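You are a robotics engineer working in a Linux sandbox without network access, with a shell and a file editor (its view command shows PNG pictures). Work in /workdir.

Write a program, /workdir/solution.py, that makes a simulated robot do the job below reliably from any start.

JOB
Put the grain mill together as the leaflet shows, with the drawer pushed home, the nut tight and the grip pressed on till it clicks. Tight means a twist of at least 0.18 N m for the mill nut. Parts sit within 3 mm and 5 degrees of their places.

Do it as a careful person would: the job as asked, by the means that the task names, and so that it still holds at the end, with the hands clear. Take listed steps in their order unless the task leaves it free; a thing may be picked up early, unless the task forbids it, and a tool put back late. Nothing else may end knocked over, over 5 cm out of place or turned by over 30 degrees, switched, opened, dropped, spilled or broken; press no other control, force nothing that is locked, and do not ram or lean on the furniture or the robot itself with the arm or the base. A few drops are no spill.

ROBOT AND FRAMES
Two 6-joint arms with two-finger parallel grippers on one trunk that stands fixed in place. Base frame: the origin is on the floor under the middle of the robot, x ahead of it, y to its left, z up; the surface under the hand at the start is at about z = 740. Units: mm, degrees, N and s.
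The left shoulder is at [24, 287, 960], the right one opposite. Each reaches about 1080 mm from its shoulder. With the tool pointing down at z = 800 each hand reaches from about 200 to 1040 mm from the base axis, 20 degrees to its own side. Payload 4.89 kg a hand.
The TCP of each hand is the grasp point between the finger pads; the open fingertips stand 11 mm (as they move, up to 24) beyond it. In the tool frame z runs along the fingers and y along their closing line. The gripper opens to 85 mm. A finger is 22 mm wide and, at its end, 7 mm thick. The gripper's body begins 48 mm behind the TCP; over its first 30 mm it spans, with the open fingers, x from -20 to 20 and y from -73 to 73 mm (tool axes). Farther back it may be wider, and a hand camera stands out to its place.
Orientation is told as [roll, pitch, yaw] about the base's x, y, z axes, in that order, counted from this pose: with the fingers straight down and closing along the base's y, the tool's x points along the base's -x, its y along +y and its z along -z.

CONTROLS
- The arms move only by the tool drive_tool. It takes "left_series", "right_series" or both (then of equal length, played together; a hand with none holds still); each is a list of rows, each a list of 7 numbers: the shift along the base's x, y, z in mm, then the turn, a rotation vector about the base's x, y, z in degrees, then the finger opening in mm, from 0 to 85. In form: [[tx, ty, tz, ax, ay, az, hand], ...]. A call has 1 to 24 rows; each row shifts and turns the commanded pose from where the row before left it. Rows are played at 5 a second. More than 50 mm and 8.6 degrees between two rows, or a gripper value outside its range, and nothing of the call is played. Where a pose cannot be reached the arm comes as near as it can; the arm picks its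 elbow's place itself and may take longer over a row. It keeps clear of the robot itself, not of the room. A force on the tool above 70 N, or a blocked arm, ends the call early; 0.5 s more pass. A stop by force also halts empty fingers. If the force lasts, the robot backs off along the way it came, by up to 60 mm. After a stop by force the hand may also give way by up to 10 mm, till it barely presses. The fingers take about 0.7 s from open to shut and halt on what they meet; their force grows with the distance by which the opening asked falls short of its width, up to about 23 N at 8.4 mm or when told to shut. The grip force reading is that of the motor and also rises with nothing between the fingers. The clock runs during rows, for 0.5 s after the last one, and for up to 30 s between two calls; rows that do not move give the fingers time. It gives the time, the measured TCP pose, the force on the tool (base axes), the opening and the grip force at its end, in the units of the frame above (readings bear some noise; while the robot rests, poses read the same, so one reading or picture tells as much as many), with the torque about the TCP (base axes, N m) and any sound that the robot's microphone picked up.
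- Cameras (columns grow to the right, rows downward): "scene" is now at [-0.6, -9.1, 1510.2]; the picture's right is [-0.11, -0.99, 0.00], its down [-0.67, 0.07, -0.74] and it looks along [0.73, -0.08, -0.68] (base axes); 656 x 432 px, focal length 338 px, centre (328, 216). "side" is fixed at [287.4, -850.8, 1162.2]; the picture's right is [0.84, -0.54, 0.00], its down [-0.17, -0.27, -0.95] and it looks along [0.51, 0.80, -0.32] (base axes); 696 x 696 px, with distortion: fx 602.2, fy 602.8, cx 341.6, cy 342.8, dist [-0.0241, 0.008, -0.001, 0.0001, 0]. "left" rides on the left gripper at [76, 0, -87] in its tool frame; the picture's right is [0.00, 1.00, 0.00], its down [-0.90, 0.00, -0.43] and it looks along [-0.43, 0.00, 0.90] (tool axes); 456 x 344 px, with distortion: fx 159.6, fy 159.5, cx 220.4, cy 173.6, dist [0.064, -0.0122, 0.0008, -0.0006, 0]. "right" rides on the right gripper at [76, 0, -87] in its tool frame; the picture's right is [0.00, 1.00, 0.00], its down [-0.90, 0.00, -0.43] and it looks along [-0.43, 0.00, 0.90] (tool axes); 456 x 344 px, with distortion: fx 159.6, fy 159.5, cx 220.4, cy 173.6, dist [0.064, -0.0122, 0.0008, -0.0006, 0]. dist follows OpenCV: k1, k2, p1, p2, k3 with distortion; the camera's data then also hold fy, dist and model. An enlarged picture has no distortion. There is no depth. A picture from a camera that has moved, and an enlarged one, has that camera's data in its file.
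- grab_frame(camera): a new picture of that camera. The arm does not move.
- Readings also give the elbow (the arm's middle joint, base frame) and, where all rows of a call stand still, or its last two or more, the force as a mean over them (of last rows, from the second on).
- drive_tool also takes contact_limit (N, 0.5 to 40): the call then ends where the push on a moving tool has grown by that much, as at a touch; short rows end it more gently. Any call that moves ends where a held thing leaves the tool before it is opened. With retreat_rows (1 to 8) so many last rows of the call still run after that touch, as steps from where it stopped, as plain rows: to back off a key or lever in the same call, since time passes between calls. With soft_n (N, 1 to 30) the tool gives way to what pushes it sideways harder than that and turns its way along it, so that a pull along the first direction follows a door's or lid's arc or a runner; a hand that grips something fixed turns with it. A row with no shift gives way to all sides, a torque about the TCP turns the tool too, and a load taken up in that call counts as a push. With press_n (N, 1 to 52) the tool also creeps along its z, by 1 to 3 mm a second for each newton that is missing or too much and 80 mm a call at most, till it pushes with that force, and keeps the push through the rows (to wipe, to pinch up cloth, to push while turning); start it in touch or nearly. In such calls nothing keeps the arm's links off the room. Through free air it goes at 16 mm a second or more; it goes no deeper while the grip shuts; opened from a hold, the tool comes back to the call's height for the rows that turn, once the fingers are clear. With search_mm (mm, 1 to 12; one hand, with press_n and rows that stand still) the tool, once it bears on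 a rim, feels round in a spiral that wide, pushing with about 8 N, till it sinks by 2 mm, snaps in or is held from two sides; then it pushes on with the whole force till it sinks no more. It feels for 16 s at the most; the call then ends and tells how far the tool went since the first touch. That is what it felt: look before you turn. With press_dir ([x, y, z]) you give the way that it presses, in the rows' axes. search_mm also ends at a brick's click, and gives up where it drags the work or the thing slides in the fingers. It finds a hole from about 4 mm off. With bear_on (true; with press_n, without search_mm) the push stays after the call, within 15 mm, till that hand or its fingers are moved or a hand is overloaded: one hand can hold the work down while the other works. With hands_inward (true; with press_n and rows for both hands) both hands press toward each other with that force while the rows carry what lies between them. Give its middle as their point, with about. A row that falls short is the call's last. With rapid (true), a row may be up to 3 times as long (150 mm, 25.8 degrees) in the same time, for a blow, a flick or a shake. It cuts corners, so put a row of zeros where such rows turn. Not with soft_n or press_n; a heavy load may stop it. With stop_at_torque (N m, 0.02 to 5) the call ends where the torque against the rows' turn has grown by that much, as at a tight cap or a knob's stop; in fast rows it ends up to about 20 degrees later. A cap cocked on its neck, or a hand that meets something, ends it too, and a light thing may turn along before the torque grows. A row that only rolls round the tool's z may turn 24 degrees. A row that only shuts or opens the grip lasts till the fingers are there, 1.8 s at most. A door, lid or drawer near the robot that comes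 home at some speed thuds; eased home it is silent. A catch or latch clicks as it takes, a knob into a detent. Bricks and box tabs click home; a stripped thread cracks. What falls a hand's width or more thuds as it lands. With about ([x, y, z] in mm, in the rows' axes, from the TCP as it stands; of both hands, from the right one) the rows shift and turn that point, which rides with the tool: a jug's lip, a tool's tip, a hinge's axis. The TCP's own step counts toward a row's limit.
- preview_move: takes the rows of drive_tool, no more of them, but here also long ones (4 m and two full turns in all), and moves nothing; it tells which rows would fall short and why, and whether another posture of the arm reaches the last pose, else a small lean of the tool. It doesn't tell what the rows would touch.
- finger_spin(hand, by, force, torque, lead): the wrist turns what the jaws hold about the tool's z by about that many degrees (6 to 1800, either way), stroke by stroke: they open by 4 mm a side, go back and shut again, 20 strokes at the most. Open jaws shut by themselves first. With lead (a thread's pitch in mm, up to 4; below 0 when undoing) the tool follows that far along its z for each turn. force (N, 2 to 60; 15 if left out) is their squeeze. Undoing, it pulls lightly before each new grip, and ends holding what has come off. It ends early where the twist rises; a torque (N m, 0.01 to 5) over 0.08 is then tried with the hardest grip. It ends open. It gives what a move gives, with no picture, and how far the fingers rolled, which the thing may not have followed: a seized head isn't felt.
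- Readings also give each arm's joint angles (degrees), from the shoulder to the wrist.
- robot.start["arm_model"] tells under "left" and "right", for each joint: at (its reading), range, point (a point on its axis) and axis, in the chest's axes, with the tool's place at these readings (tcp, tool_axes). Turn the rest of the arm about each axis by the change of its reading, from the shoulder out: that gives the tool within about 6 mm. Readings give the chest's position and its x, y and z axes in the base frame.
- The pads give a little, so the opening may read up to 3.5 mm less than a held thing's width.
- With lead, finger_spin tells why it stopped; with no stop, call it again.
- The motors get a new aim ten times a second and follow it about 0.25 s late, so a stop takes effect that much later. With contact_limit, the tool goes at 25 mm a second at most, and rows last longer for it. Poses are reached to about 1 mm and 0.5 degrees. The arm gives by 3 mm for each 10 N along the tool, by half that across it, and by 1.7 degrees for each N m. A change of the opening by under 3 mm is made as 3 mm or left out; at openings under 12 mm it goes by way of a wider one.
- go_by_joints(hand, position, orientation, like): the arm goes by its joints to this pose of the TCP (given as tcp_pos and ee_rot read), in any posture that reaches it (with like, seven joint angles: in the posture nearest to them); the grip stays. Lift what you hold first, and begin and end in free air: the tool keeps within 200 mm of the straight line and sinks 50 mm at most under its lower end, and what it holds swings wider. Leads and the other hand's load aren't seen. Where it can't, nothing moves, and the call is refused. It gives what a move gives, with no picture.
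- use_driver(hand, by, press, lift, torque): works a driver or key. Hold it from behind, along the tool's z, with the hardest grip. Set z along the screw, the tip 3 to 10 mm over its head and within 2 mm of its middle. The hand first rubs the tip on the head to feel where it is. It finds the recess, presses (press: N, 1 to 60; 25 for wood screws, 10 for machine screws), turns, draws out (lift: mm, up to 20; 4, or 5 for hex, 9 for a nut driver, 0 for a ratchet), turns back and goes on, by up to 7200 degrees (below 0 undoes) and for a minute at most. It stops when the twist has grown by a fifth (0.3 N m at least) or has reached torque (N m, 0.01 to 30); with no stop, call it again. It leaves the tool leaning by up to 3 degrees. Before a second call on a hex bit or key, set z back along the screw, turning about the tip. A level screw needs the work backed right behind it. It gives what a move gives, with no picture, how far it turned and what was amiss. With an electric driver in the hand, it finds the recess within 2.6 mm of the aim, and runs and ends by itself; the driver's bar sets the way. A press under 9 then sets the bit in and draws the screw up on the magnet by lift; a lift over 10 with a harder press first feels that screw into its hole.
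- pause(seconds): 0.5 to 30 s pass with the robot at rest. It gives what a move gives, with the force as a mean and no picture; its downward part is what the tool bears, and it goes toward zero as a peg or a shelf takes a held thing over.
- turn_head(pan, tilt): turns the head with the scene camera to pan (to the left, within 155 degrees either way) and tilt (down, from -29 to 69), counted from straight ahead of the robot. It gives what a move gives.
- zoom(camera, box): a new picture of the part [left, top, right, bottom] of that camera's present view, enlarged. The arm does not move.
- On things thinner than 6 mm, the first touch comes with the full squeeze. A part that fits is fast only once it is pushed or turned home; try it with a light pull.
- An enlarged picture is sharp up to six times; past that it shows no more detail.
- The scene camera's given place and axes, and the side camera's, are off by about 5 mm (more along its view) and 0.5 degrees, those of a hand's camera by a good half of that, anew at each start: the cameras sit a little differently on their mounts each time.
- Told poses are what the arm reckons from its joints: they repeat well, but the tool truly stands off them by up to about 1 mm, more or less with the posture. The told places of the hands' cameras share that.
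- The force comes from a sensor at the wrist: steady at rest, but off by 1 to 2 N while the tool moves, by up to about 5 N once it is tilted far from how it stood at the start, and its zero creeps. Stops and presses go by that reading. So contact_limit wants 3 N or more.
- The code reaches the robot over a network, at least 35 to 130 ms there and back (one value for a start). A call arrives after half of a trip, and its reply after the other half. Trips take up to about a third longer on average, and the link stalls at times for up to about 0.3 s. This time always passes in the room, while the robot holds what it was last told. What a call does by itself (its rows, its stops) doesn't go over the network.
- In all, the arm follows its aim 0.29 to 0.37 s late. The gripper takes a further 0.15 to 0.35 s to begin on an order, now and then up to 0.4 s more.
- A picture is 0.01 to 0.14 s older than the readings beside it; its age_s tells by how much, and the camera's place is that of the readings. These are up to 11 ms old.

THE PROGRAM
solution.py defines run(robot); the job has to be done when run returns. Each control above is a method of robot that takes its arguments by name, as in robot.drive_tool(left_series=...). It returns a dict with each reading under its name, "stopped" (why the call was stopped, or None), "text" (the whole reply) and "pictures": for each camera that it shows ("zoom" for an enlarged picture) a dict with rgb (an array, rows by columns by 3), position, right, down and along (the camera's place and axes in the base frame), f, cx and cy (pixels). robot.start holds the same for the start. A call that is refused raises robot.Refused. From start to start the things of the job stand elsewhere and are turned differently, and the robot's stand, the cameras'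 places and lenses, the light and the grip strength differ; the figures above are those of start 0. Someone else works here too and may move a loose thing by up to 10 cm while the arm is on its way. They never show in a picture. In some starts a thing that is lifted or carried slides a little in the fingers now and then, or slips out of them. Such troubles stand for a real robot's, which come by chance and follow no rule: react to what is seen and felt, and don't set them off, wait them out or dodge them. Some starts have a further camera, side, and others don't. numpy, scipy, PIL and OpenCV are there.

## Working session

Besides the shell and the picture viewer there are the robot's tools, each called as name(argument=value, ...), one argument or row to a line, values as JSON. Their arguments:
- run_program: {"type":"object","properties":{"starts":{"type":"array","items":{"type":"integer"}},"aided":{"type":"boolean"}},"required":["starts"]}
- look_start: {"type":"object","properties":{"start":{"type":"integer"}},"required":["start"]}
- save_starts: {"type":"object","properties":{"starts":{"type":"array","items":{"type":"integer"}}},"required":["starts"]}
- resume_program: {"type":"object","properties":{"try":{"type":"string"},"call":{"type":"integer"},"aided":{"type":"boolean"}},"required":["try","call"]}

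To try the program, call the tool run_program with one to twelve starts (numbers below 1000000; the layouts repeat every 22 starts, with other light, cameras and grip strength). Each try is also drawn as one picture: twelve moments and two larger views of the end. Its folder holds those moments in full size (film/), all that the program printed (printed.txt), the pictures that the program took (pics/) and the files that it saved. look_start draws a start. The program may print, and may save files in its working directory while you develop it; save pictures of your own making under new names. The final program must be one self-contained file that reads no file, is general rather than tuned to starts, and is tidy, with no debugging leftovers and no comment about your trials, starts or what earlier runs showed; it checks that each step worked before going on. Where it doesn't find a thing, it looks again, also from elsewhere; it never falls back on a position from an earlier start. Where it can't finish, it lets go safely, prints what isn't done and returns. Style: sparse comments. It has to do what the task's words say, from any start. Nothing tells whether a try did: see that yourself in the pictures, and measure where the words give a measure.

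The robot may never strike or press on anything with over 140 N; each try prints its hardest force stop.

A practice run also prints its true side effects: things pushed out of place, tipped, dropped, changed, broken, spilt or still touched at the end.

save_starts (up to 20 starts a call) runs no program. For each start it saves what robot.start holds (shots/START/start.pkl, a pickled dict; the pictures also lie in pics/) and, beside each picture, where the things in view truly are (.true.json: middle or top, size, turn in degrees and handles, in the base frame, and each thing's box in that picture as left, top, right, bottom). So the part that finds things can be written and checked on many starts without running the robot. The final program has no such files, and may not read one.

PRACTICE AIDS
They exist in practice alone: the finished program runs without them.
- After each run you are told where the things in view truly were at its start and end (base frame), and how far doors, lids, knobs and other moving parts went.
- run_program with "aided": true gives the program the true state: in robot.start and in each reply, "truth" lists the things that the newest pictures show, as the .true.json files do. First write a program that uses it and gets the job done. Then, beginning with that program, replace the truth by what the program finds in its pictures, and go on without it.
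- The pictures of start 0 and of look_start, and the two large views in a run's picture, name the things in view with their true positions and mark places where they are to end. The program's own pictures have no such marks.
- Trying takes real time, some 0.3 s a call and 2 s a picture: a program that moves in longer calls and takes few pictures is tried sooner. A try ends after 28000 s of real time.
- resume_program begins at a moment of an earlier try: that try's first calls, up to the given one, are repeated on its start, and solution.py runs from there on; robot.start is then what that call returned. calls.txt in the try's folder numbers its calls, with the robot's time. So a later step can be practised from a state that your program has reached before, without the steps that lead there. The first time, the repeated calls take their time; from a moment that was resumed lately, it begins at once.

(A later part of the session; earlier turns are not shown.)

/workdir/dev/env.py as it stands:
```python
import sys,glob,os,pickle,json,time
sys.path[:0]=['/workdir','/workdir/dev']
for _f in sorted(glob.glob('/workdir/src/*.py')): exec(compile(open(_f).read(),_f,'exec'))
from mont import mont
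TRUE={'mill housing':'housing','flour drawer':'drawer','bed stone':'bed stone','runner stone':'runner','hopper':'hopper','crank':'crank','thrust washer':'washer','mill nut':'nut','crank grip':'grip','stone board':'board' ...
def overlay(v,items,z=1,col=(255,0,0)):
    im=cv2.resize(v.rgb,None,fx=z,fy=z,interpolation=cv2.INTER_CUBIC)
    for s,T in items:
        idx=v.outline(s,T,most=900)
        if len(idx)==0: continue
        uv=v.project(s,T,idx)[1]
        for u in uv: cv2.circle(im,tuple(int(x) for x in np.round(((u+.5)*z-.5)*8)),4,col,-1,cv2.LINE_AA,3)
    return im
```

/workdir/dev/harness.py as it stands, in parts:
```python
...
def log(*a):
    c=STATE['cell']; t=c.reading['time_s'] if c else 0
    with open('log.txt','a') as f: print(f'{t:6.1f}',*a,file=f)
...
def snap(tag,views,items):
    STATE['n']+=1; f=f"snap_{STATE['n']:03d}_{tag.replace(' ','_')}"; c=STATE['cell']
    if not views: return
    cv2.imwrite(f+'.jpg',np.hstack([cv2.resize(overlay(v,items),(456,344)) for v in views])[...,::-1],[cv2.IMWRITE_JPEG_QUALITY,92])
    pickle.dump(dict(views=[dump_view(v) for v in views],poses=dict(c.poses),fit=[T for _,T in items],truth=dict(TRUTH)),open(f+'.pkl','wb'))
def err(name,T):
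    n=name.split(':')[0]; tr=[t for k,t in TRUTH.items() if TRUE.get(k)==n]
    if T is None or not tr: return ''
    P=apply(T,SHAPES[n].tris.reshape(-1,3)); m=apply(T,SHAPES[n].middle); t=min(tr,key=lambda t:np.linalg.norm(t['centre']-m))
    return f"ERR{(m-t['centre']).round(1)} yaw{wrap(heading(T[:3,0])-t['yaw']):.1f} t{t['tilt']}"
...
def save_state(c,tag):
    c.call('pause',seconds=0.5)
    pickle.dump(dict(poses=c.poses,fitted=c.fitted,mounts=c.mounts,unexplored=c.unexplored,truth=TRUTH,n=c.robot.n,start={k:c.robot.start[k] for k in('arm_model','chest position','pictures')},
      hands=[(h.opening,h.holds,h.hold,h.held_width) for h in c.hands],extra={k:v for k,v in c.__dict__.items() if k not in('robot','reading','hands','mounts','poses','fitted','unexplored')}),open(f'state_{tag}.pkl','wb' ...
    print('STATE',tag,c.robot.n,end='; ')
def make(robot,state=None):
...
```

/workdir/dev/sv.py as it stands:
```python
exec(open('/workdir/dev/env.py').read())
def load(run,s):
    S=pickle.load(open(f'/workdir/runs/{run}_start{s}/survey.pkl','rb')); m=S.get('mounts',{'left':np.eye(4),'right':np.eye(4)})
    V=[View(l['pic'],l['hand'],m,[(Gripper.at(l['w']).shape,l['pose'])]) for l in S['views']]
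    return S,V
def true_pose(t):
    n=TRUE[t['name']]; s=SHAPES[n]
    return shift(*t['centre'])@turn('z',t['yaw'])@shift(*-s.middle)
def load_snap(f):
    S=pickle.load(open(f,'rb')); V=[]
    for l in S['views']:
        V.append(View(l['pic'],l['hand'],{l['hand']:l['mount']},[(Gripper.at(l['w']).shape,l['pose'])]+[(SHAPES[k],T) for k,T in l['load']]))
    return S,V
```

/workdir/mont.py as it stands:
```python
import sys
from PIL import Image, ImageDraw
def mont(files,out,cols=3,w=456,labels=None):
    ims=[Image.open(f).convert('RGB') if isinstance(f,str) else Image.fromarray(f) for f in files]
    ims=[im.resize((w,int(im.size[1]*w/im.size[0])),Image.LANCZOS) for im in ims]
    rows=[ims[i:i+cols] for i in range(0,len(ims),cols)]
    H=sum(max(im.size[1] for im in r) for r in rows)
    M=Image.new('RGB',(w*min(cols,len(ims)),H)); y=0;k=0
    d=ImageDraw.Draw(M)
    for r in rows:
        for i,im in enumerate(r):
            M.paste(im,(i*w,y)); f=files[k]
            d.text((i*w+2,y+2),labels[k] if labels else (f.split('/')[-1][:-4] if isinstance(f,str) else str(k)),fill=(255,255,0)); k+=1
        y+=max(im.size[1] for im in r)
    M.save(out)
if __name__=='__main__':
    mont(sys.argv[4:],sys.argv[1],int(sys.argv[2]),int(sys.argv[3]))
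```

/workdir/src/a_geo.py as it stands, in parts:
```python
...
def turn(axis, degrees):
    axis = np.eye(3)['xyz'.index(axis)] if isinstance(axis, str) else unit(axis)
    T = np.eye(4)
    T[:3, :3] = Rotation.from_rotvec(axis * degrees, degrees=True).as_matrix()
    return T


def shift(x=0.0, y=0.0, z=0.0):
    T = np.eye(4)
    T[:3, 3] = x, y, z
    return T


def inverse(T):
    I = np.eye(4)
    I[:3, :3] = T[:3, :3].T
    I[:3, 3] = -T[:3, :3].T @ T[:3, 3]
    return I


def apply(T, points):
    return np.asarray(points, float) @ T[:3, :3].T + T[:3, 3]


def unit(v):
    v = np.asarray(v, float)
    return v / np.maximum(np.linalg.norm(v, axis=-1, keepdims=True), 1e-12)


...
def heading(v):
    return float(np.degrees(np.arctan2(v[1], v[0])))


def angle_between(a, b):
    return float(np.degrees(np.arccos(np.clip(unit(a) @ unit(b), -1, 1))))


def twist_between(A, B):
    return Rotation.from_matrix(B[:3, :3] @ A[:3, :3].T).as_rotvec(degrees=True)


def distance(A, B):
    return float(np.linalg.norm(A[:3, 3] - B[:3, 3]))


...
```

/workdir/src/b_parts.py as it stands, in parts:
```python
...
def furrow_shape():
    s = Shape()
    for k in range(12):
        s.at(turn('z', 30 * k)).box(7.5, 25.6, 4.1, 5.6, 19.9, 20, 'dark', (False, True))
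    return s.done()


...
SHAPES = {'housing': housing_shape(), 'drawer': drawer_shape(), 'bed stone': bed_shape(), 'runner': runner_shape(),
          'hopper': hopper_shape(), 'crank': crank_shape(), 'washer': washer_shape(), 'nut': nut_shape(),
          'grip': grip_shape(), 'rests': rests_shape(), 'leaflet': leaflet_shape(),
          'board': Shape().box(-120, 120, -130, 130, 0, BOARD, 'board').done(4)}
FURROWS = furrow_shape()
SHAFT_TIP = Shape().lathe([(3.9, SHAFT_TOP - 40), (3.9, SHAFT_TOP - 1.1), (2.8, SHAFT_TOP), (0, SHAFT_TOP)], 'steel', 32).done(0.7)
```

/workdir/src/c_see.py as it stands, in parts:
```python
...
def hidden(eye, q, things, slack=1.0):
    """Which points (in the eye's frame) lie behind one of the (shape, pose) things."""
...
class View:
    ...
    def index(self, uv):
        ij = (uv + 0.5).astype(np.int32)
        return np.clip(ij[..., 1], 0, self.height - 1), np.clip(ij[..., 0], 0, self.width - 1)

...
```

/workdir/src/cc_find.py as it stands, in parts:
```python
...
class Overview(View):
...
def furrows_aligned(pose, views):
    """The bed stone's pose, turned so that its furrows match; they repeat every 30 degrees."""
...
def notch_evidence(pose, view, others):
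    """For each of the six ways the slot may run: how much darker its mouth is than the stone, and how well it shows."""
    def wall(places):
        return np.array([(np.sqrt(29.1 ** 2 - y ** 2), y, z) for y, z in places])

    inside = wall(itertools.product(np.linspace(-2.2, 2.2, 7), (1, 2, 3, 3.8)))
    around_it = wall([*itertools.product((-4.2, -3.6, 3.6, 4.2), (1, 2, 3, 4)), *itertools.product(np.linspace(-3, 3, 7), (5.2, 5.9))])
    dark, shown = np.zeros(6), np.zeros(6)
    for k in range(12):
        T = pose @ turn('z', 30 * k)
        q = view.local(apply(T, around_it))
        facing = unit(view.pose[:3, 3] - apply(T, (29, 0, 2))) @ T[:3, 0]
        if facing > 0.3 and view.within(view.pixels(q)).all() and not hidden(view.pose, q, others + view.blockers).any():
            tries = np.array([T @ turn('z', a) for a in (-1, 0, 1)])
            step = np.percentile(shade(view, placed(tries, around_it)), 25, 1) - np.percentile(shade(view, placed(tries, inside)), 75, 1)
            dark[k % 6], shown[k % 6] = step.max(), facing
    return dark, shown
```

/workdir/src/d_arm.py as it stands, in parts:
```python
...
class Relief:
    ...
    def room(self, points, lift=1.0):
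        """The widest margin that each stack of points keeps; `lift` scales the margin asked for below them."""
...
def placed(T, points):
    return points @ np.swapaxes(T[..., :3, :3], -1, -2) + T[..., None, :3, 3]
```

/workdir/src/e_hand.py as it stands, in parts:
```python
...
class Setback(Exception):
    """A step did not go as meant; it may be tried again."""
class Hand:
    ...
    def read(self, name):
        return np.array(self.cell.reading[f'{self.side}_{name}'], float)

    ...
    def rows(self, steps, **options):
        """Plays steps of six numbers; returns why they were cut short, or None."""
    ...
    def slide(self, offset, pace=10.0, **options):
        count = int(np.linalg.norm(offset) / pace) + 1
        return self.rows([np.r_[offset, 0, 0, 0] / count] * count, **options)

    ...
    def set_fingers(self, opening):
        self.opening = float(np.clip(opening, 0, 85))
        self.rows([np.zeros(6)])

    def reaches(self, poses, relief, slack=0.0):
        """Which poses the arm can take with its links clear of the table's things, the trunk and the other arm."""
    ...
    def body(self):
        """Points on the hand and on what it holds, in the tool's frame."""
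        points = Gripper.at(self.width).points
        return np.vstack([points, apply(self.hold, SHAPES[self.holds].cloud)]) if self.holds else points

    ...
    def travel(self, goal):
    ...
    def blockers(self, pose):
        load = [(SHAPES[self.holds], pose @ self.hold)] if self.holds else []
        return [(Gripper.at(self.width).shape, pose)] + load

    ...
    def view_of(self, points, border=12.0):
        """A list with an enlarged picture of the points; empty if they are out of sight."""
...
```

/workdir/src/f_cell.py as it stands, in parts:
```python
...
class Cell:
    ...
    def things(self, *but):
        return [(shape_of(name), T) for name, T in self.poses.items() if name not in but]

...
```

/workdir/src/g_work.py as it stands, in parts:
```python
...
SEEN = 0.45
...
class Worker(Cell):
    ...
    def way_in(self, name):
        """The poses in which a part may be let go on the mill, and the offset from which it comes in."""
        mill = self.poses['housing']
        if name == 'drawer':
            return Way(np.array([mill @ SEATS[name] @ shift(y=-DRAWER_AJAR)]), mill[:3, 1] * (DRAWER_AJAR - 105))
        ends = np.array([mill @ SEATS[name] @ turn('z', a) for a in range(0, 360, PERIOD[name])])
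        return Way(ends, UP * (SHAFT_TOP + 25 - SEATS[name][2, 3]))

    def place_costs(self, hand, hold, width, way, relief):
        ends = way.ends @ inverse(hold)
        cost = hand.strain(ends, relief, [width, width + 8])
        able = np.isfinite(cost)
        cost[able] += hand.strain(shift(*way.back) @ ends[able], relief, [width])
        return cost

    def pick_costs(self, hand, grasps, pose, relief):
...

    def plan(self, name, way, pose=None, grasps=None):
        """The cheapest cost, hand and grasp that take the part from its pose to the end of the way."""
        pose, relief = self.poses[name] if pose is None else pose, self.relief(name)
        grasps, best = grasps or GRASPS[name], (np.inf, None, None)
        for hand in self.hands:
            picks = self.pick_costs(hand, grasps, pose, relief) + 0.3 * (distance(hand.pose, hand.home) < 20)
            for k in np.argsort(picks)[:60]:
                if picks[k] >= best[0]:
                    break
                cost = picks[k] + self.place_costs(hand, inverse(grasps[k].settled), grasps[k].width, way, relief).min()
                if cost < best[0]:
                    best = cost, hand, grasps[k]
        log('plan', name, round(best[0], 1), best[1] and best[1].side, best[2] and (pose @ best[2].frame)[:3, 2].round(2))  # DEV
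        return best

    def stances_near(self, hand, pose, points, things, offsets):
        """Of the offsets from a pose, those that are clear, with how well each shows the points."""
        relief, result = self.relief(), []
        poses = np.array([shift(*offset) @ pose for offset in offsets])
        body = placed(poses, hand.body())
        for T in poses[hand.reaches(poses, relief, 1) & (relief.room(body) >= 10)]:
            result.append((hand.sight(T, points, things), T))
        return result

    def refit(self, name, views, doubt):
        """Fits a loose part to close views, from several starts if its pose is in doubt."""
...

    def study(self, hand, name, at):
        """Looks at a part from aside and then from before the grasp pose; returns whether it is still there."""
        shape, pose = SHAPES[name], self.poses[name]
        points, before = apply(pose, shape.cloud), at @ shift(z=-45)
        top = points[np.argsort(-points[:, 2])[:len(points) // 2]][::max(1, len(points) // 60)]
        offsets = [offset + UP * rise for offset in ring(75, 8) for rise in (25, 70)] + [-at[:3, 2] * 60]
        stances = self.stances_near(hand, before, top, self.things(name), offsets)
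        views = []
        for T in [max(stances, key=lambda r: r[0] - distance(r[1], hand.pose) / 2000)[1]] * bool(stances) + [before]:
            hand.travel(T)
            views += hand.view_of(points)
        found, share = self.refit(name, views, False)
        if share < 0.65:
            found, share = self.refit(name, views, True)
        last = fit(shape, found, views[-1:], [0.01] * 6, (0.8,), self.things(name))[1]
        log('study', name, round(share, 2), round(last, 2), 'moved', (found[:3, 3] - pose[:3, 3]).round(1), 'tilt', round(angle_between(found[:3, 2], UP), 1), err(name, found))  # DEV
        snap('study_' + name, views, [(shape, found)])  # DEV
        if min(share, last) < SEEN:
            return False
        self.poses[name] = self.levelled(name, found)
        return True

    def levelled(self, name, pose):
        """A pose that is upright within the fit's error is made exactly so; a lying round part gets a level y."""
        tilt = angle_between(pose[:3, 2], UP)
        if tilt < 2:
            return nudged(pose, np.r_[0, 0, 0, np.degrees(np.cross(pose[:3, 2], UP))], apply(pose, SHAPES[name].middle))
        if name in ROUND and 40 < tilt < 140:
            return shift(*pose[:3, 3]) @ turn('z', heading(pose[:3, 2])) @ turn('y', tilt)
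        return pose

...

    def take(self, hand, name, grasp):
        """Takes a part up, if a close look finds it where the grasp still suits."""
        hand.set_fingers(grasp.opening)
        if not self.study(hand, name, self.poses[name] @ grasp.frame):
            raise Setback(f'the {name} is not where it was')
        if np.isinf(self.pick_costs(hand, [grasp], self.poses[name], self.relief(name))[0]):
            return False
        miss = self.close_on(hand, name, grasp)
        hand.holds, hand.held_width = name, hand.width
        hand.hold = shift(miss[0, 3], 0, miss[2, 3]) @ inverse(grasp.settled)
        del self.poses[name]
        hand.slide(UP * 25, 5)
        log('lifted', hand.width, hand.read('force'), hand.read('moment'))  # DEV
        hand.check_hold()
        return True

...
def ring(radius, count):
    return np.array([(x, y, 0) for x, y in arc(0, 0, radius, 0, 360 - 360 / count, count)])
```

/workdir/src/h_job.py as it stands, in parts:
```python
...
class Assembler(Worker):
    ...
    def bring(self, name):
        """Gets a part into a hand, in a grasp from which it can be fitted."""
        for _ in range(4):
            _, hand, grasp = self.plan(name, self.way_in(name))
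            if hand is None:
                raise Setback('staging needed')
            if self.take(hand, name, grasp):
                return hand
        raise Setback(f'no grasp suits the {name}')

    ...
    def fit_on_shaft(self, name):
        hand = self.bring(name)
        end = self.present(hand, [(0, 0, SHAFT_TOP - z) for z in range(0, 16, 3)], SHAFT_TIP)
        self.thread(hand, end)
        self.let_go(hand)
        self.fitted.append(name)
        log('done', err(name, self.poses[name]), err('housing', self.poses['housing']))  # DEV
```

View /workdir/start0/pics/000_scene.png

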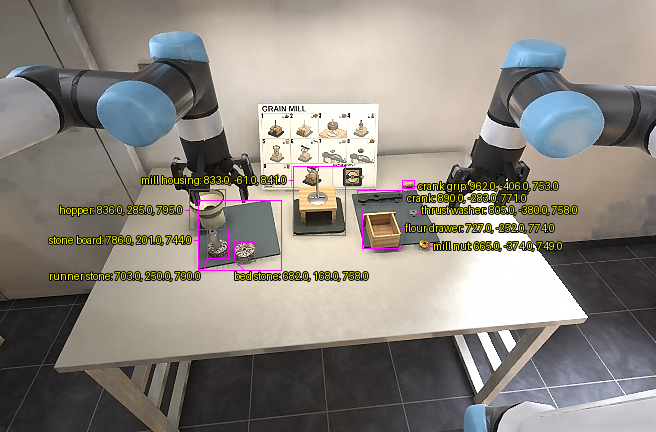

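View /workdir/runs/010_start0/snap_004_slot.jpg

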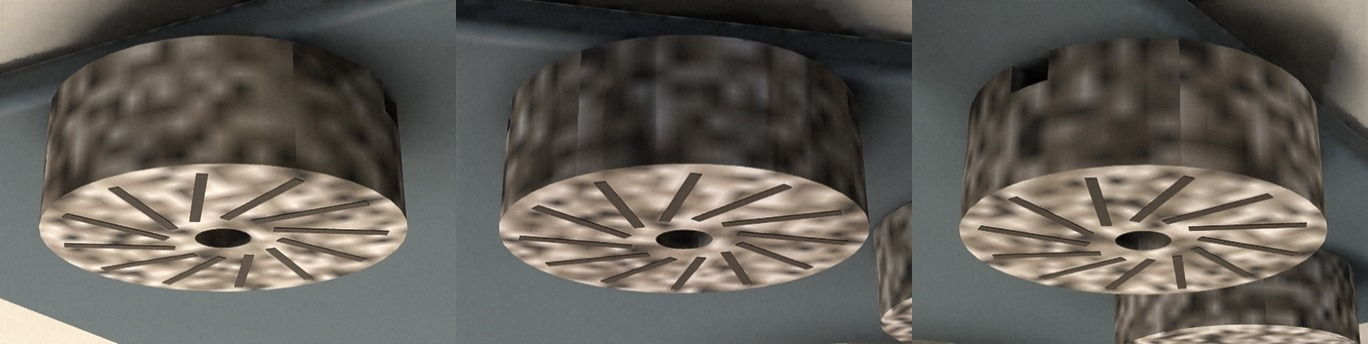

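```bash
cd /workdir; cat runs/010_start0/printed.txt | head -60; tail -5 runs/010_start0/replies.txt | cut -c1-900; cat shots/0/pics/*scene*.true.json 2>/dev/null | head -c 2500; ls shots/0 shots/0/pics
```

```text
STATE drawer 109; 110 drive_tool {} time_s: 236.6; left_tcp_pos: [420.3, 540.0, 1090.1]; left_ee_rot: [0.1, 0.0, -0.1]; left_force: [0.2, 1.0, 0.5]; left_mean force: [0.25, 0.91, 0.48]; left_moment: [-0.14, 0.05, -0.01]; left_grip_width: 85.2; left_grip_force: 0.1; left_joint angles: [-39.0, -18.6, 0.0, 113.1, 94.6, 90.1, -39.2]; left_elbow: [-41.0, 329.0, 1363.0]; right_tcp_pos: [526.5, -36.5, 858.2]; right_ee_rot: [-0.2, -0.2, -14.1]; right_force: [-0.2, -0.4, -0.6]; right_mean force: [-0.17, -0.52, -0.64]; right_moment: [0.05, -0.05, 0.01]; right_grip_width: 0.0; right_grip_force: 16.8; right_joint angles: [26.7, 25.3, 0.0, 103.1, 128.5, 90.3, 40.8]; right_elbow: [219.0, -332.2, 1343.9]; left joints allow a turn about the tool's z of: [130.0, -210.0]; chest position: [0.0, -0.2, 959.9]; chest axes: [[1.0, 0.0, 0.0], [0.0, 1.0, 0.0], [0.0, 0.0, 1.0]]; head pan, tilt: [-6.1, 42.5]
111 drive_tool {} time_s: 241.4; left_tcp_pos: [420.3, 540.0, 1090.1]; left_ee_rot: [0.1, 0.0, -0.1]; left_force: [0.4, 1.0, 0.8]; left_mean force: [0.36, 0.85, 0.62]; left_moment: [-0.14, 0.06, 0.0]; left_grip_width: 85.2; left_grip_force: 0.1; left_joint angles: [-39.0, -18.6, 0.0, 113.1, 94.6, 90.1, -39.1]; left_elbow: [-41.0, 329.0, 1363.0]; right_tcp_pos: [420.1, -540.0, 1090.3]; right_ee_rot: [-0.1, 0.2, -0.2]; right_force: [0.5, 0.2, 0.0]; right_mean force: [-0.43, -0.49, 0.06]; right_moment: [-0.02, 0.05, 0.0]; right_grip_width: 0.0; right_grip_force: 16.5; right_joint angles: [-39.0, -18.5, 0.0, 113.0, 94.3, 90.2, -38.8]; right_elbow: [-40.0, -330.0, 1363.1]; right joints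 allow a turn about the tool's z of: [210.0, -130.0]; chest position: [0.0, -0.2, 959.9]; chest axes: [[1.0, 0.0, 0.0], [0.0, 1.0, 0.0], [0.0, 0.0, 1.0]]; head pan, tilt: [-6.1, 42.5]
112 drive_tool {} time_s: 246.1; left_tcp_pos: [652.1, 178.3, 803.1]; left_ee_rot: [-0.1, -40.1, -19.8]; left_force: [1.6, -0.5, -0.7]; left_moment: [-0.01, 0.14, 0.01]; left_grip_width: 85.2; left_grip_force: 0.0; left_joint angles: [6.8, 37.8, 0.0, 123.3, 200.4, 81.6, -10.0]; left_elbow: [318.0, 382.1, 1295.8]; right_tcp_pos: [420.4, -539.8, 1090.3]; right_ee_rot: [-0.1, 0.2, -0.2]; right_force: [0.2, -0.7, -0.2]; right_moment: [0.11, -0.01, 0.0]; right_grip_width: 0.0; right_grip_force: 16.4; right_joint angles: [-38.9, -18.5, 0.0, 113.0, 94.3, 90.2, -38.7]; right_elbow: [-40.0, -330.0, 1363.1]; left joints allow a turn about the tool's z of: [160.0, -180.0]; chest position: [0.1, -0.2, 959.9]; chest axes: [[1.0, 0.0, -0.0001], [0.0, 1.0, 0.0], [0.0001, 0.0, 1.0]]; head pan, tilt: [-6.1, 42.5]
114 drive_tool {} time_s: 249.1; left_tcp_pos: [653.0, 156.3, 803.1]; left_ee_rot: [0.2, -40.0, 19.6]; left_force: [1.7, -0.3, -0.2]; left_moment: [0.01, 0.24, 0.11]; left_grip_width: 85.2; left_grip_force: 0.1; left_joint angles: [21.2, 39.8, 0.0, 113.8, 185.9, 115.0, 33.5]; left_elbow: [311.0, 314.8, 1286.0]; right_tcp_pos: [420.4, -539.9, 1090.3]; right_ee_rot: [-0.1, 0.2, -0.2]; right_force: [0.4, -0.7, -0.3]; right_moment: [0.1, 0.04, 0.0]; right_grip_width: 0.0; right_grip_force: 17.0; right_joint angles: [-38.9, -18.5, 0.0, 113.0, 94.3, 90.2, -38.7]; right_elbow: [-40.0, -330.0, 1363.1]; left joints allow a turn about the tool's z of: [200.0, -140.0]; chest position: [0.1, -0.2, 959.9]; chest axes: [[1.0, 0.0, -0.0001], [0.0, 1.0, 0.0], [0.0001, 0.0, 1.0]]; head pan, tilt: [-6.1, 42.5]
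116 drive_tool {} time_s: 252.2; left_tcp_pos: [666.4, 140.0, 803.4]; left_ee_rot: [0.1, -39.9, 60.3]; left_force: [0.3, 0.0, 1.0]; left_moment: [-0.13, 0.13, 0.02]; left_grip_width: 85.2; left_grip_force: 0.0; left_joint angles: [26.6, 43.2, 0.0, 93.5, 139.2, 129.8, 86.0]; left_elbow: [317.1, 283.9, 1270.1]; right_tcp_pos: [420.4, -539.9, 1090.3]; right_ee_rot: [-0.1, 0.2, -0.2]; right_force: [0.2, -0.4, -0.2]; right_moment: [0.07, 0.01, -0.01]; right_grip_width: 0.0; right_grip_force: 16.5; right_joint angles: [-38.9, -18.5, 0.0, 113.0, 94.3, 90.2, -38.7]; right_elbow: [-40.0, -330.0, 1363.1]; left joints allow a turn about the tool's z of: [260.0, -90.0]; chest position: [0.1, -0.2, 959.9]; chest axes: [[1.0, 0.0, -0.0001], [0.0, 1.0, 0.0], [0.0001, 0.0, 1.0]]; head pan, tilt: [-6.1, 42.5]
{"time_s": 0.0, "things": [{"name": "mill housing", "centre": [833.0, -61.0, 841.0], "size": [170.0, 170.0, 203.0], "yaw": -92.0, "tilt": 0, "foot_top_z": [740.0, 943.0], "box": [293, 166, 345, 235]}, {"name": "bed stone", "centre": [682.0, 168.0, 758.0], "size": [58.0, 58.0, 20.0], "yaw": 96.0, "tilt": 0, "foot_top_z": [748.0, 768.0], "box": [234, 242, 255, 261]}, {"name": "runner stone", "centre": [703.0, 250.0, 790.0], "size": [58.0, 58.0, 83.0], "yaw": -82.0, "tilt": 0, "foot_top_z": [748.0, 831.0], "box": [207, 229, 228, 258]}, {"name": "hopper", "centre": [836.0, 285.0, 795.0], "size": [106.0, 106.0, 94.0], "yaw": 40.0, "tilt": 0, "foot_top_z": [748.0, 842.0], "box": [189, 189, 225, 229]}, {"name": "crank", "centre": [890.0, -283.0, 771.0], "size": [165.0, 42.0, 30.0], "yaw": -90.0, "tilt": 0, "foot_top_z": [756.0, 786.0], "box": [357, 190, 403, 203]}, {"name": "thrust washer", "centre": [805.0, -380.0, 758.0], "size": [26.0, 26.0, 4.0], "yaw": -90.0, "tilt": 0, "foot_top_z":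 [756.0, 760.0], "box": [409, 209, 417, 215]}, {"name": "flour drawer", "centre": [727.0, -252.0, 774.0], "size": [104.0, 122.0, 53.0], "yaw": 91.0, "tilt": 0, "foot_top_z": [748.0, 801.0], "box": [362, 211, 401, 248]}, {"name": "crank grip", "centre": [962.0, -406.0, 753.0], "size": [30.0, 30.0, 41.0], "yaw": -11.0, "tilt": 78, "foot_top_z": [731.0, 775.0], "box": [402, 180, 414, 188]}, {"name": "mill nut", "centre": [665.0, -374.0, 749.0], "size": [30.0, 30.0, 16.0], "yaw": 105.0, "tilt": 10, "foot_top_z": [738.0, 760.0], "box": [419, 239, 429, 249]}, {"name": "stone board", "centre": [786.0, 201.0, 744.0], "size": [240.0, 260.0, 8.0], "yaw": -82.0, "tilt": 0, "foot_top_z": [740.0, 748.0], "box": [198, 200, 281, 270]}]}shots/0:
pics
start.pkl

shots/0/pics:
000_left.json
000_left.png
000_left.true.json
000_right.json
000_right.png
000_right.true.json
000_scene.json
000_scene.png
000_scene.true.json
000_side.json
000_side.png
000_side.true.json
```

```bash
cd /workdir; export OMP_NUM_THREADS=1
python - <<'E'
import re
p='src/cc_find.py'; s=open(p).read()
s=s.replace("""    inside = wall(itertools.product(np.linspace(-2.2, 2.2, 7), (1, 2, 3, 3.8)))
    around_it = wall([*itertools.product((-4.2, -3.6, 3.6, 4.2), (1, 2, 3, 4)), *itertools.product(np.linspace(-3, 3, 7), (5.2, 5.9))])
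""","""    inside = wall(itertools.product(np.linspace(-2.7, 2.7, 7), (1.6, 2.3, 3, 3.7)))
    around_it = wall([*itertools.product((-5, -4.4, 4.4, 5), (1.5, 2.5, 3.5, 4.5)), *itertools.product(np.linspace(-4, 4, 9), (5.6, 6.2))])
""")
s=s.replace("tries = np.array([T @ turn('z', a) for a in (-1, 0, 1)])","tries = np.array([T @ turn('z', a) @ shift(z=z) for a in (-1.2, 0, 1.2) for z in (-0.6, 0, 0.6)])")
open(p,'w').write(s)
p='src/b_parts.py'; s=open(p).read()
s=re.sub(r"def furrow_shape\(\):.*?return s.done\(\)\n\n\n","",s,count=1,flags=re.S).replace("FURROWS = furrow_shape()\n","")
open(p,'w').write(s)

p='src/g_work.py'; s=open(p).read()
s=s.replace('''    def levelled(self''','''    def find_slot(self, hand, views):
        """Turns the bed stone's pose so that its x runs along the slot, whose mouths show low on its wall."""
        name = 'bed stone'
        pose, others, relief = furrows_aligned(self.poses[name], views), self.things(name), self.relief()
        mouths = np.array([pose @ turn('z', a) @ shift(29.1, 0, 3) for a in range(0, 360, 30)])
        stances = np.array([shift(*pose[:3, 3]) @ turn('z', a) @ turn('y', lean) @ DOWN @ shift(x, y, -back)
                            for a in range(0, 360, 20) for lean, x, y, back in
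                            ((-38, 0, 0, 75), (-25, 20, 0, 75), (-25, 0, 70, 75), (-25, 0, -70, 75), (0, -30, 120, 70),
                             (0, -30, -120, 70), (-38, 0, 0, 150), (-20, 0, 110, 130), (-20, 0, -110, 130))])
        stances = stances[hand.reaches(stances, relief, 3) & (relief.room(placed(stances, hand.body())) >= 10)]
        shows = []
        for T in stances:
            q = apply(inverse(T @ CAMERA), mouths[:, :3, 3])
            facing = np.einsum('ij,ij->i', unit(apply(T, CAMERA[:3, 3]) - mouths[:, :3, 3]), mouths[:, :3, 0])
            clear = (np.abs(q[:, :2]) < q[:, 2:] * [1.1, 0.85]).all(1) & ~hidden(T @ CAMERA, q, others + hand.blockers(T))
            shows.append((facing * clear).reshape(2, 6).max(0))
        dark, shown = np.zeros(6), np.zeros(6)
        for _ in range(4 if shows else 0):
            gain = np.maximum(np.minimum(shows, 0.6) - shown, 0).sum(1)
            if gain.max() < 0.1 or np.diff(np.sort(dark))[-1] > 0.15:
                break
            k = np.argmax(gain - np.array([np.linalg.norm(twist_between(T, hand.pose)) for T in stances]) / 400)
            hand.travel(stances[k])
            for view in hand.view_of(apply(pose, SHAPES[name].cloud), 4):
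                near = fit(SHAPES[name], pose, [view], (1, 1, 1, 0.01, 0.01, 0.01), (1.2, 0.7, 0.4), others)[0]
                seen, facing = notch_evidence(near, view, others)
                dark = np.where(facing > shown, seen, dark)
                log('notch', seen, facing, np.array(shows[k]))  # DEV
                snap('notch', [view], [(SHAPES[name], near)])  # DEV
            shown = np.maximum(shown, shows[k])
        self.poses[name] = pose @ turn('z', 30 * np.argmax(dark))
        log('slot', dark, err(name, self.poses[name]))  # DEV

    def levelled(self''')
open(p,'w').write(s)
E
cat > dev/t_notch.py <<'E'
exec(open('/workdir/dev/sv.py').read())
S,V=load_snap('/workdir/runs/010_start0/snap_004_slot.pkl')
np.set_printoptions(suppress=True,precision=2)
P=S['poses']['bed stone']; P,sh=fit(SHAPES['bed stone'],P,V,(4,4,3,1,1,.01),(3,2,1.2,.7,.4))
P=furrows_aligned(P,V); print(sh,heading(P[:3,0]))
for v in V:
    near=fit(SHAPES['bed stone'],P,[v],(1,1,1,.01,.01,.01),(1.2,.7,.4))[0]
    print(notch_evidence(near,v,[]))
E
python dev/t_notch.py
```

```text
0.8457829827918003 6.063723896342332
(array([-0.07, -0.17,  0.  ,  0.  ,  0.08,  0.06]), array([0.73, 0.35, 0.  , 0.  , 0.64, 0.85]))
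(array([-0.11, -0.16, -0.11,  0.  ,  0.  ,  0.11]), array([0.81, 0.8 , 0.5 , 0.  , 0.  , 0.51]))
(array([-0.09, -0.17, -0.1 ,  0.45,  0.  ,  0.  ]), array([0.36, 0.73, 0.84, 0.63, 0.  , 0.  ]))
```

```bash
cd /workdir; export OMP_NUM_THREADS=1
python - <<'E'
import re
p='src/g_work.py'; s=open(p).read()
a=s.index("    def plan(self"); b=s.index("    def stances_near")
s=s[:a]+'''    def plan(self, name, way, hands=None, pose=None, grasps=None):
        """The cheapest cost, hand and grasp that take the part from its pose to the end of the way."""
        pose, relief = self.poses[name] if pose is None else pose, self.relief(name)
        grasps, best = grasps or GRASPS[name], (np.inf, None, None)
        for hand in hands or self.hands:
            turns = np.einsum('nij,ij->n', (pose @ np.array([g.frame for g in grasps]))[:, :3, :3], hand.pose[:3, :3])
            picks = self.pick_costs(hand, grasps, pose, relief) + 0.3 * (distance(hand.pose, hand.home) < 20) + (3 - turns) / 10
            for k in np.argsort(picks)[:60]:
                if picks[k] >= best[0]:
                    break
                cost = picks[k] + self.place_costs(hand, inverse(grasps[k].settled), grasps[k].width, way, relief).min()
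                if cost < best[0]:
                    best = cost, hand, grasps[k]
        log('plan', name, round(best[0], 1), best[1] and best[1].side, best[2] and (pose @ best[2].frame)[:3, 2].round(2))  # DEV
        return best

'''+s[b:]
a=s.index("    def study(self"); b=s.index("    def find_slot")
s=s[:a]+'''    def aside(self, hand, name, before):
        """A list with the place near `before` that shows a part best; empty if none is clear."""
        points = apply(self.poses[name], SHAPES[name].cloud)
        top = points[np.argsort(-points[:, 2])[:len(points) // 2]][::max(1, len(points) // 60)]
        offsets = [offset + UP * rise for offset in ring(75, 8) for rise in (25, 70)] + [-before[:3, 2] * 60]
        stances = self.stances_near(hand, before, top, self.things(name), offsets)
        return [T for _, T in sorted(stances, key=lambda r: distance(r[1], hand.pose) / 2000 - r[0])[:1]]

    def study(self, hand, name, stances, views=()):
        """Looks at a loose part from each stance and corrects its pose; returns the views."""
        shape, pose, views = SHAPES[name], self.poses[name], list(views)
        for T in stances:
            hand.travel(T)
            latest = hand.view_of(apply(pose, shape.cloud))
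            views += latest
        found, share = self.refit(name, views, False)
        if share < 0.65:
            found, share = self.refit(name, views, True)
        last = fit(shape, found, latest, (1, 1, 1, 0.01, 0.01, 0.01), (0.8,), self.things(name))[1]
        log('study', name, round(share, 2), round(last, 2), 'moved', (found[:3, 3] - pose[:3, 3]).round(1), 'tilt', round(angle_between(found[:3, 2], UP), 1), err(name, found))  # DEV
        snap('study_' + name, views, [(shape, found)])  # DEV
        if min(share, last) < SEEN:
            raise Setback(f'the {name} is not where it was')
        self.poses[name] = self.levelled(name, found)
        return views

'''+s[b:]
a=s.index("    def take(self"); b=s.index("        miss = self.close_on")
s=s[:a]+'''    def take(self, hand, name, grasp, way):
        """Takes a part up, if after a close look this hand still has a grasp that suits the way."""
        hand.set_fingers(grasp.opening)
        before = self.poses[name] @ grasp.frame @ shift(z=-45)
        views = self.study(hand, name, [*self.aside(hand, name, before), before])
        if name == 'bed stone':
            self.find_slot(hand, views)
        grasp = self.plan(name, way, [hand])[2]
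        if grasp is None:
            return False
        before = self.poses[name] @ grasp.frame @ shift(z=-45)
        if distance(before, hand.pose) > 12 or np.linalg.norm(twist_between(before, hand.pose)) > 25:
            self.study(hand, name, [before], views)
'''+s[b:]
open(p,'w').write(s)
p='src/h_job.py'; s=open(p).read()
s=s.replace("self.take(hand, name, grasp):","self.take(hand, name, grasp, self.way_in(name)):")
open(p,'w').write(s)
E
cat > solution.py <<'E'
exec(open('/workdir/dev/harness.py').read())
def run(robot):
    c=make(robot,'/workdir/runs/010_start0/state_drawer.pkl')
    for n in ('bed stone','runner','hopper'):
        c.fit_on_shaft(n); save_state(c,n.replace(' ','_'))
E
sed -n 105,111p runs/010_start0/calls.txt | cut -c1-150
```

```text
105 228.8 s drive_tool
106 230.3 s drive_tool
107 231.6 s drive_tool
108 233.2 s drive_tool
109 234.3 s pause
110 236.6 s drive_tool
111 241.4 s drive_tool
```

resume_program(
  try="010_start0",
  call=109,
  aided=true,
)

```text
start 0: the program crashed; ended at 302 s after 37 calls; force stops 0; side effects: none; picture: runs/011_start0/film.png
truly, at the start (base frame, mm): mill housing middle [833.0, -61.0, 841.0], turned -92.0 degrees; bed stone middle [682.0, 168.0, 758.0], turned 96.0 degrees; runner stone middle [703.0, 250.0, 790.0], turned -82.0 degrees; hopper middle [836.0, 285.0, 795.0], turned 40.0 degrees; crank middle [890.0, -283.0, 771.0], turned -90.0 degrees; thrust washer middle [805.0, -380.0, 758.0], turned -90.0 degrees; flour drawer middle [727.0, -252.0, 774.0], turned 91.0 degrees; crank grip middle [962.0, -406.0, 753.0], turned -11.0 degrees; mill nut middle [665.0, -374.0, 749.0], turned 105.0 degrees; stone board middle [786.0, 201.0, 744.0], turned -82.0 degrees
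truly, at the end (base frame, mm): mill housing middle [628.0, -61.0, 841.0], turned -104.0 degrees; bed stone middle [628.0, -60.0, 834.0], turned 75.0 degrees; runner stone middle [703.0, 250.0, 790.0], turned -82.0 degrees; hopper middle [836.0, 285.0, 795.0], turned 40.0 degrees; crank middle [890.0, -283.0, 771.0], turned -90.0 degrees; thrust washer middle [805.0, -380.0, 758.0], turned -90.0 degrees; flour drawer middle [611.0, -56.0, 780.0], turned -104.0 degrees; crank grip middle [962.0, -406.0, 753.0], turned -11.0 degrees; mill nut middle [665.0, -374.0, 749.0], turned 105.0 degrees; crank board middle [805.0, -310.0, 748.0], turned -90.0 degrees; stone board middle [786.0, 201.0, 744.0], turned -82.0 degrees
STATE bed_stone 146; Traceback (most recent call last):
  File "<frozen runpy>", line 203, in _run_module_as_main
  File "<frozen runpy>", line 88, in _run_code
  File "solution.py", line 5, in run
    c.fit_on_shaft(n); save_state(c,n.replace(' ','_'))
    ~~~~~~~~~~~~~~^^^
  File "/workdir/src/h_job.py", line 115, in fit_on_shaft
    hand = self.bring(name)
  File "/workdir/src/h_job.py", line 34, in bring
    raise Setback('staging needed')
<run_path>.Setback: staging needed
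```

```bash
cd /workdir; cat runs/011_start0/log.txt | cut -c1-220; python mont.py /tmp/m.png 1 1368 runs/011_start0/snap_*mill.jpg runs/011_start0/snap_*tip.jpg; python mont.py /tmp/m2.png 3 456 runs/011_start0/snap_*notch.jpg runs/011_start0/snap_*load*.jpg runs/011_start0/snap_*hover.jpg; python mont.py /tmp/m3.png 1 1368 /tmp/m.png /tmp/m2.png
```

```text
 234.3 plan bed stone 0.7 left [ 0.62  0.28 -0.73]
 249.0 study bed stone 0.92 0.96 moved [-0.6 -0.3  0.5] tilt 0.3 ERR[-0.  -0.8  1.3] yaw-101.9 t0
 253.7 notch [-0.11 -0.04 -0.04  0.    0.   -0.14] [0.75 0.75 0.49 0.   0.   0.51] [0.76 0.75 0.49 0.08 0.12 0.52]
 258.0 notch [ 0.    0.   -0.04  0.64  0.05  0.06] [0.   0.   0.61 0.78 0.68 0.37] [-0.06  0.26  0.62  0.79  0.69  0.36]
 258.0 slot [-0.11 -0.04 -0.04  0.64  0.05 -0.14] ERR[-0.  -0.8  1.3] yaw0.1 t0
 258.0 plan bed stone 0.2 left [-0.07  0.68 -0.73]
 266.0 study bed stone 0.82 0.89 moved [ 1.   0.1 -1.1] tilt 1.9 ERR[ 0.6 -0.8  0.2] yaw0.1 t0
 272.6 feel [ -1.9  17.6 -19. ] None [684.2 155.8 776.7] [-1.5 -0.5  2. ] 78.7
 274.2 feel [-0.8  3.8 -4.3] None [683.5 159.9 772.3] [-1.6 -0.6  1.5] 78.7
 276.4 closed bed stone 58.0 22.9 [-1.6 -0.3  1.8] [ 0.2  0.4 -0.1]
 278.4 lifted 58.0 [-2.4  0.2  0.1] [-0.18 -0.2  -0.26]
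 285.8 mill 0.91 [0.5, 0.5] [ 1.  -1.1  0.3] 0.2 ERR[-0.3 -1.2  1. ] yaw-0.1 t0
 285.8 tip 0.77 [0.02 0.11 0.02]
 285.8 load bed stone 0.88 [ 0.56  0.64 -1.01] [0.  0.6 0. ]
 295.3 feel [ -0.  -0. -12.] None [626.  -68.4 959. ] [-0.4 -0.3  0.3] 58.0
 296.9 feel [  -0.    -0.  -106.4] stopped in row 5 (left hand): the force on the tool changed by as much as was asked; the commanded pose now lies on the row's line, as far along as the tool got [626.2 -68.1 951.7] [-1.
 296.9 threaded bed stone [  0.8   0.5 105.1]
 300.3 done ERR[  0.5  -1.6 104.7] yaw1.0 t0 ERR[-0.3 -1.1  1.1] yaw-0.1 t0
 301.5 plan runner inf None None
```

View /tmp/m3.png

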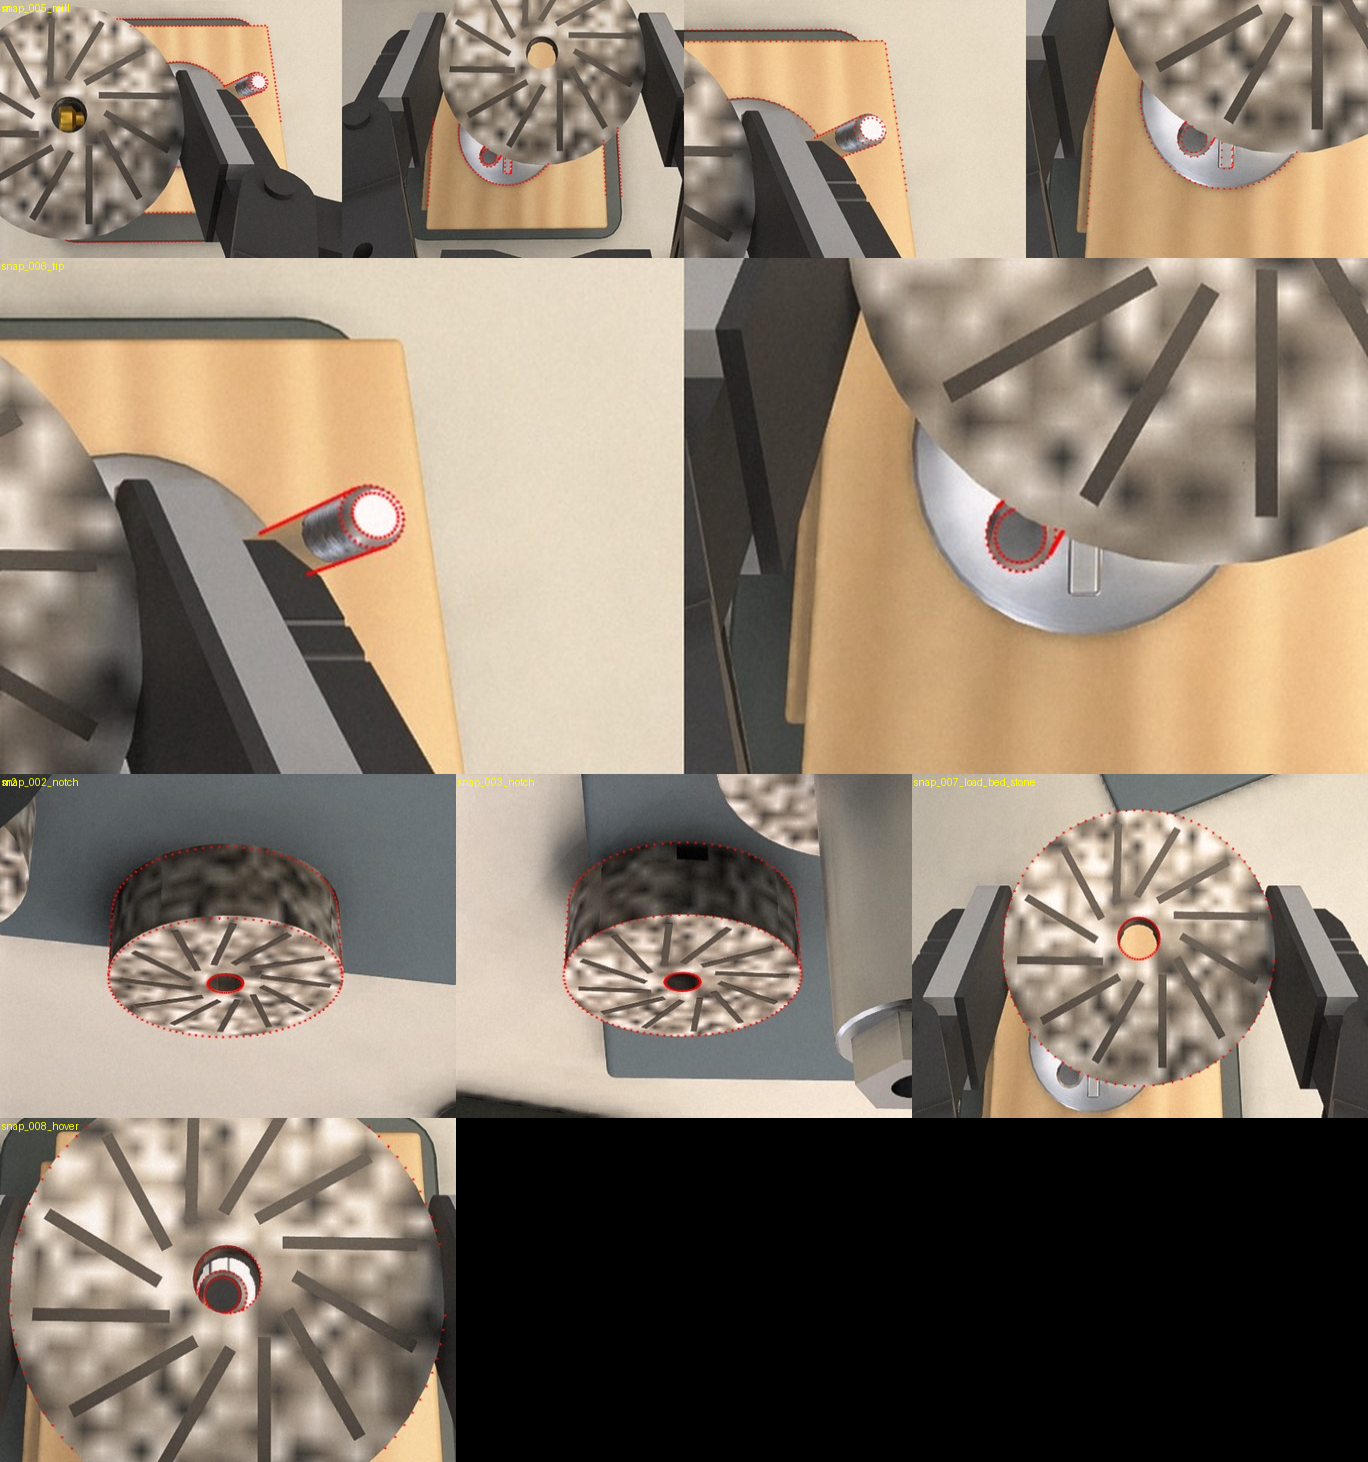

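```bash
cd /workdir; grep -n "feel" runs/011_start0/log.txt | tail -2 | cut -c150-400; tail -8 runs/011_start0/replies.txt | cut -c1-520
```

```text
s on the row's line, as far along as the tool got [626.2 -68.1 951.7] [-1.4  0.2 -0.5] 58.0
138 drive_tool {} time_s: 289.8; left_tcp_pos: [625.8, -68.2, 970.8]; left_ee_rot: [0.4, 42.4, -103.7]; left_force: [-0.9, -0.3, 0.1]; left_moment: [-0.14, 0.0, -0.08]; left_grip_width: 58.0; left_grip_force: 22.7; left_joint angles: [41.6, 52.9, 0.0, 41.2, 71.4, 126.8, -54.5]; left_elbow: [309.0, 190.0, 1217.3]; right_tcp_pos: [420.1, -540.1, 1090.0]; right_ee_rot: [0.0, 0.3, 0.0]; right_force: [-0.1, -0.4, 0.0]; right_moment: [0.09, 0.0, 0.01]; right_grip_width: 0.0; right_grip_force: 16.9; right_joint angles: [-
139 drive_tool {} time_s: 291.2; left_tcp_pos: [624.7, -68.7, 970.5]; left_ee_rot: [0.3, 42.3, -104.2]; left_force: [-0.8, -1.0, 0.5]; left_moment: [-0.09, 0.02, -0.04]; left_grip_width: 58.0; left_grip_force: 22.7; left_joint angles: [41.7, 52.6, 0.0, 41.9, 72.0, 126.9, -55.0]; left_elbow: [307.1, 190.2, 1218.0]; right_tcp_pos: [420.1, -540.1, 1090.0]; right_ee_rot: [0.0, 0.3, 0.0]; right_force: [0.1, -0.7, 0.4]; right_moment: [0.12, 0.02, 0.01]; right_grip_width: 0.0; right_grip_force: 16.4; right_joint angles: [
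140 drive_tool {} time_s: 292.6; left_tcp_pos: [625.9, -68.4, 970.8]; left_ee_rot: [0.2, 42.8, -103.9]; left_force: [-0.5, 0.2, -0.1]; left_moment: [-0.17, 0.03, -0.07]; left_grip_width: 58.0; left_grip_force: 22.9; left_joint angles: [41.7, 53.2, 0.0, 40.7, 70.8, 127.0, -54.4]; left_elbow: [308.9, 188.0, 1215.0]; right_tcp_pos: [420.1, -540.1, 1089.9]; right_ee_rot: [0.0, 0.3, 0.0]; right_force: [-0.3, -0.8, -0.1]; right_moment: [0.14, -0.03, 0.0]; right_grip_width: 0.0; right_grip_force: 16.7; right_joint angles:
142 drive_tool {'contact_limit': 4} time_s: 295.3; left_tcp_pos: [626.0, -68.4, 959.0]; left_ee_rot: [0.2, 42.7, -103.9]; left_force: [-0.4, -0.3, 0.3]; left_moment: [-0.15, 0.06, -0.03]; left_grip_width: 58.0; left_grip_force: 23.4; left_joint angles: [41.7, 53.4, 0.0, 42.1, 72.4, 127.0, -54.4]; left_elbow: [309.9, 188.0, 1214.2]; right_tcp_pos: [420.1, -540.1, 1090.0]; right_ee_rot: [0.0, 0.3, 0.0]; right_force: [0.0, -0.4, 0.3]; right_moment: [0.08, 0.01, 0.01]; right_grip_width: 0.0; right_grip_force: 16.4; rig
143 drive_tool {'contact_limit': 8} time_s: 296.9; left_tcp_pos: [626.2, -68.1, 951.7]; left_ee_rot: [0.2, 42.7, -103.9]; left_force: [-1.4, 0.2, -0.5]; left_moment: [-0.07, -0.05, -0.13]; left_grip_width: 58.0; left_grip_force: 22.8; left_joint angles: [41.7, 53.4, 0.0, 43.0, 73.4, 127.0, -54.5]; left_elbow: [309.9, 188.1, 1213.1]; right_tcp_pos: [420.2, -540.1, 1090.0]; right_ee_rot: [0.0, 0.3, 0.0]; right_force: [-0.2, -0.5, 0.5]; right_moment: [0.08, -0.05, -0.01]; right_grip_width: 0.0; right_grip_force: 16.2;
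144 drive_tool {} time_s: 298.5; left_tcp_pos: [626.1, -69.2, 951.7]; left_ee_rot: [0.2, 42.7, -103.9]; left_force: [-1.0, 0.4, 0.8]; left_mean force: [-1.04, 0.33, 0.31]; left_moment: [-0.15, -0.02, -0.12]; left_grip_width: 72.5; left_grip_force: 0.2; left_joint angles: [41.7, 53.6, 0.0, 42.7, 73.1, 127.0, -54.4]; left_elbow: [311.1, 187.0, 1212.0]; right_tcp_pos: [420.1, -540.1, 1090.0]; right_ee_rot: [0.0, 0.3, 0.0]; right_force: [-0.1, -0.2, 0.0]; right_mean force: [-0.2, -0.57, 0.11]; right_moment: [0.04, -0.0
145 drive_tool {} time_s: 300.3; left_tcp_pos: [618.5, -94.8, 981.4]; left_ee_rot: [0.2, 42.7, -103.9]; left_force: [-0.1, -0.4, 1.0]; left_moment: [-0.08, 0.1, -0.04]; left_grip_width: 72.5; left_grip_force: 0.0; left_joint angles: [43.4, 57.0, 0.0, 31.6, 64.4, 126.3, -52.5]; left_elbow: [313.8, 170.1, 1191.0]; right_tcp_pos: [420.0, -540.1, 1090.0]; right_ee_rot: [0.0, 0.3, 0.0]; right_force: [-0.3, -0.4, 0.0]; right_moment: [0.07, -0.06, -0.01]; right_grip_width: 0.0; right_grip_force: 16.5; right_joint angles: 
146 pause {'seconds': 0.5} time_s: 301.5; left_tcp_pos: [618.5, -94.8, 981.3]; left_ee_rot: [0.2, 42.7, -103.9]; left_force: [-0.3, -0.2, 0.8]; left_mean force: [-0.19, -0.23, 0.93]; left_moment: [-0.09, 0.08, -0.05]; left_grip_width: 72.5; left_grip_force: 0.1; left_joint angles: [43.4, 57.1, 0.0, 31.5, 64.3, 126.3, -52.5]; left_elbow: [315.1, 170.2, 1190.9]; right_tcp_pos: [420.0, -540.1, 1090.0]; right_ee_rot: [0.0, 0.3, 0.0]; right_force: [-0.1, -0.8, 0.2]; right_mean force: [-0.17, -0.58, 0.07]; right_moment: 
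```

```bash
cd /workdir; cat > solution.py <<'E'
exec(open('/workdir/dev/harness.py').read())
def run(robot):
    c=make(robot,'/workdir/runs/010_start0/state_drawer.pkl'); h=c.hands[0]; h.opening=0
    for k in range(4):
        st=h.slide(UP*-4,1,contact_limit=8); log('slow',st and st[:20],h.pose[:3,3],h.read('ee_rot'),h.read('force'),h.read('moment'))
    for k in range(2):
        st=h.slide(UP*-20,4,contact_limit=8); log('fast',st and st[:20],h.pose[:3,3],h.read('ee_rot'),h.read('force'),h.read('moment'))
    st=h.slide(UP*-25,4,contact_limit=8,soft_n=2); log('soft',st and st[:20],h.pose[:3,3],h.read('ee_rot'),h.read('force'),h.read('moment'))
    st=h.rows([np.zeros(6)],press_n=5,press_dir=[0,0,-1]); log('press',st,h.pose[:3,3],h.read('ee_rot'),h.read('force'),h.read('moment'))
    log(c.reading['text'][-700:])
E
```

```text
(no output)
```

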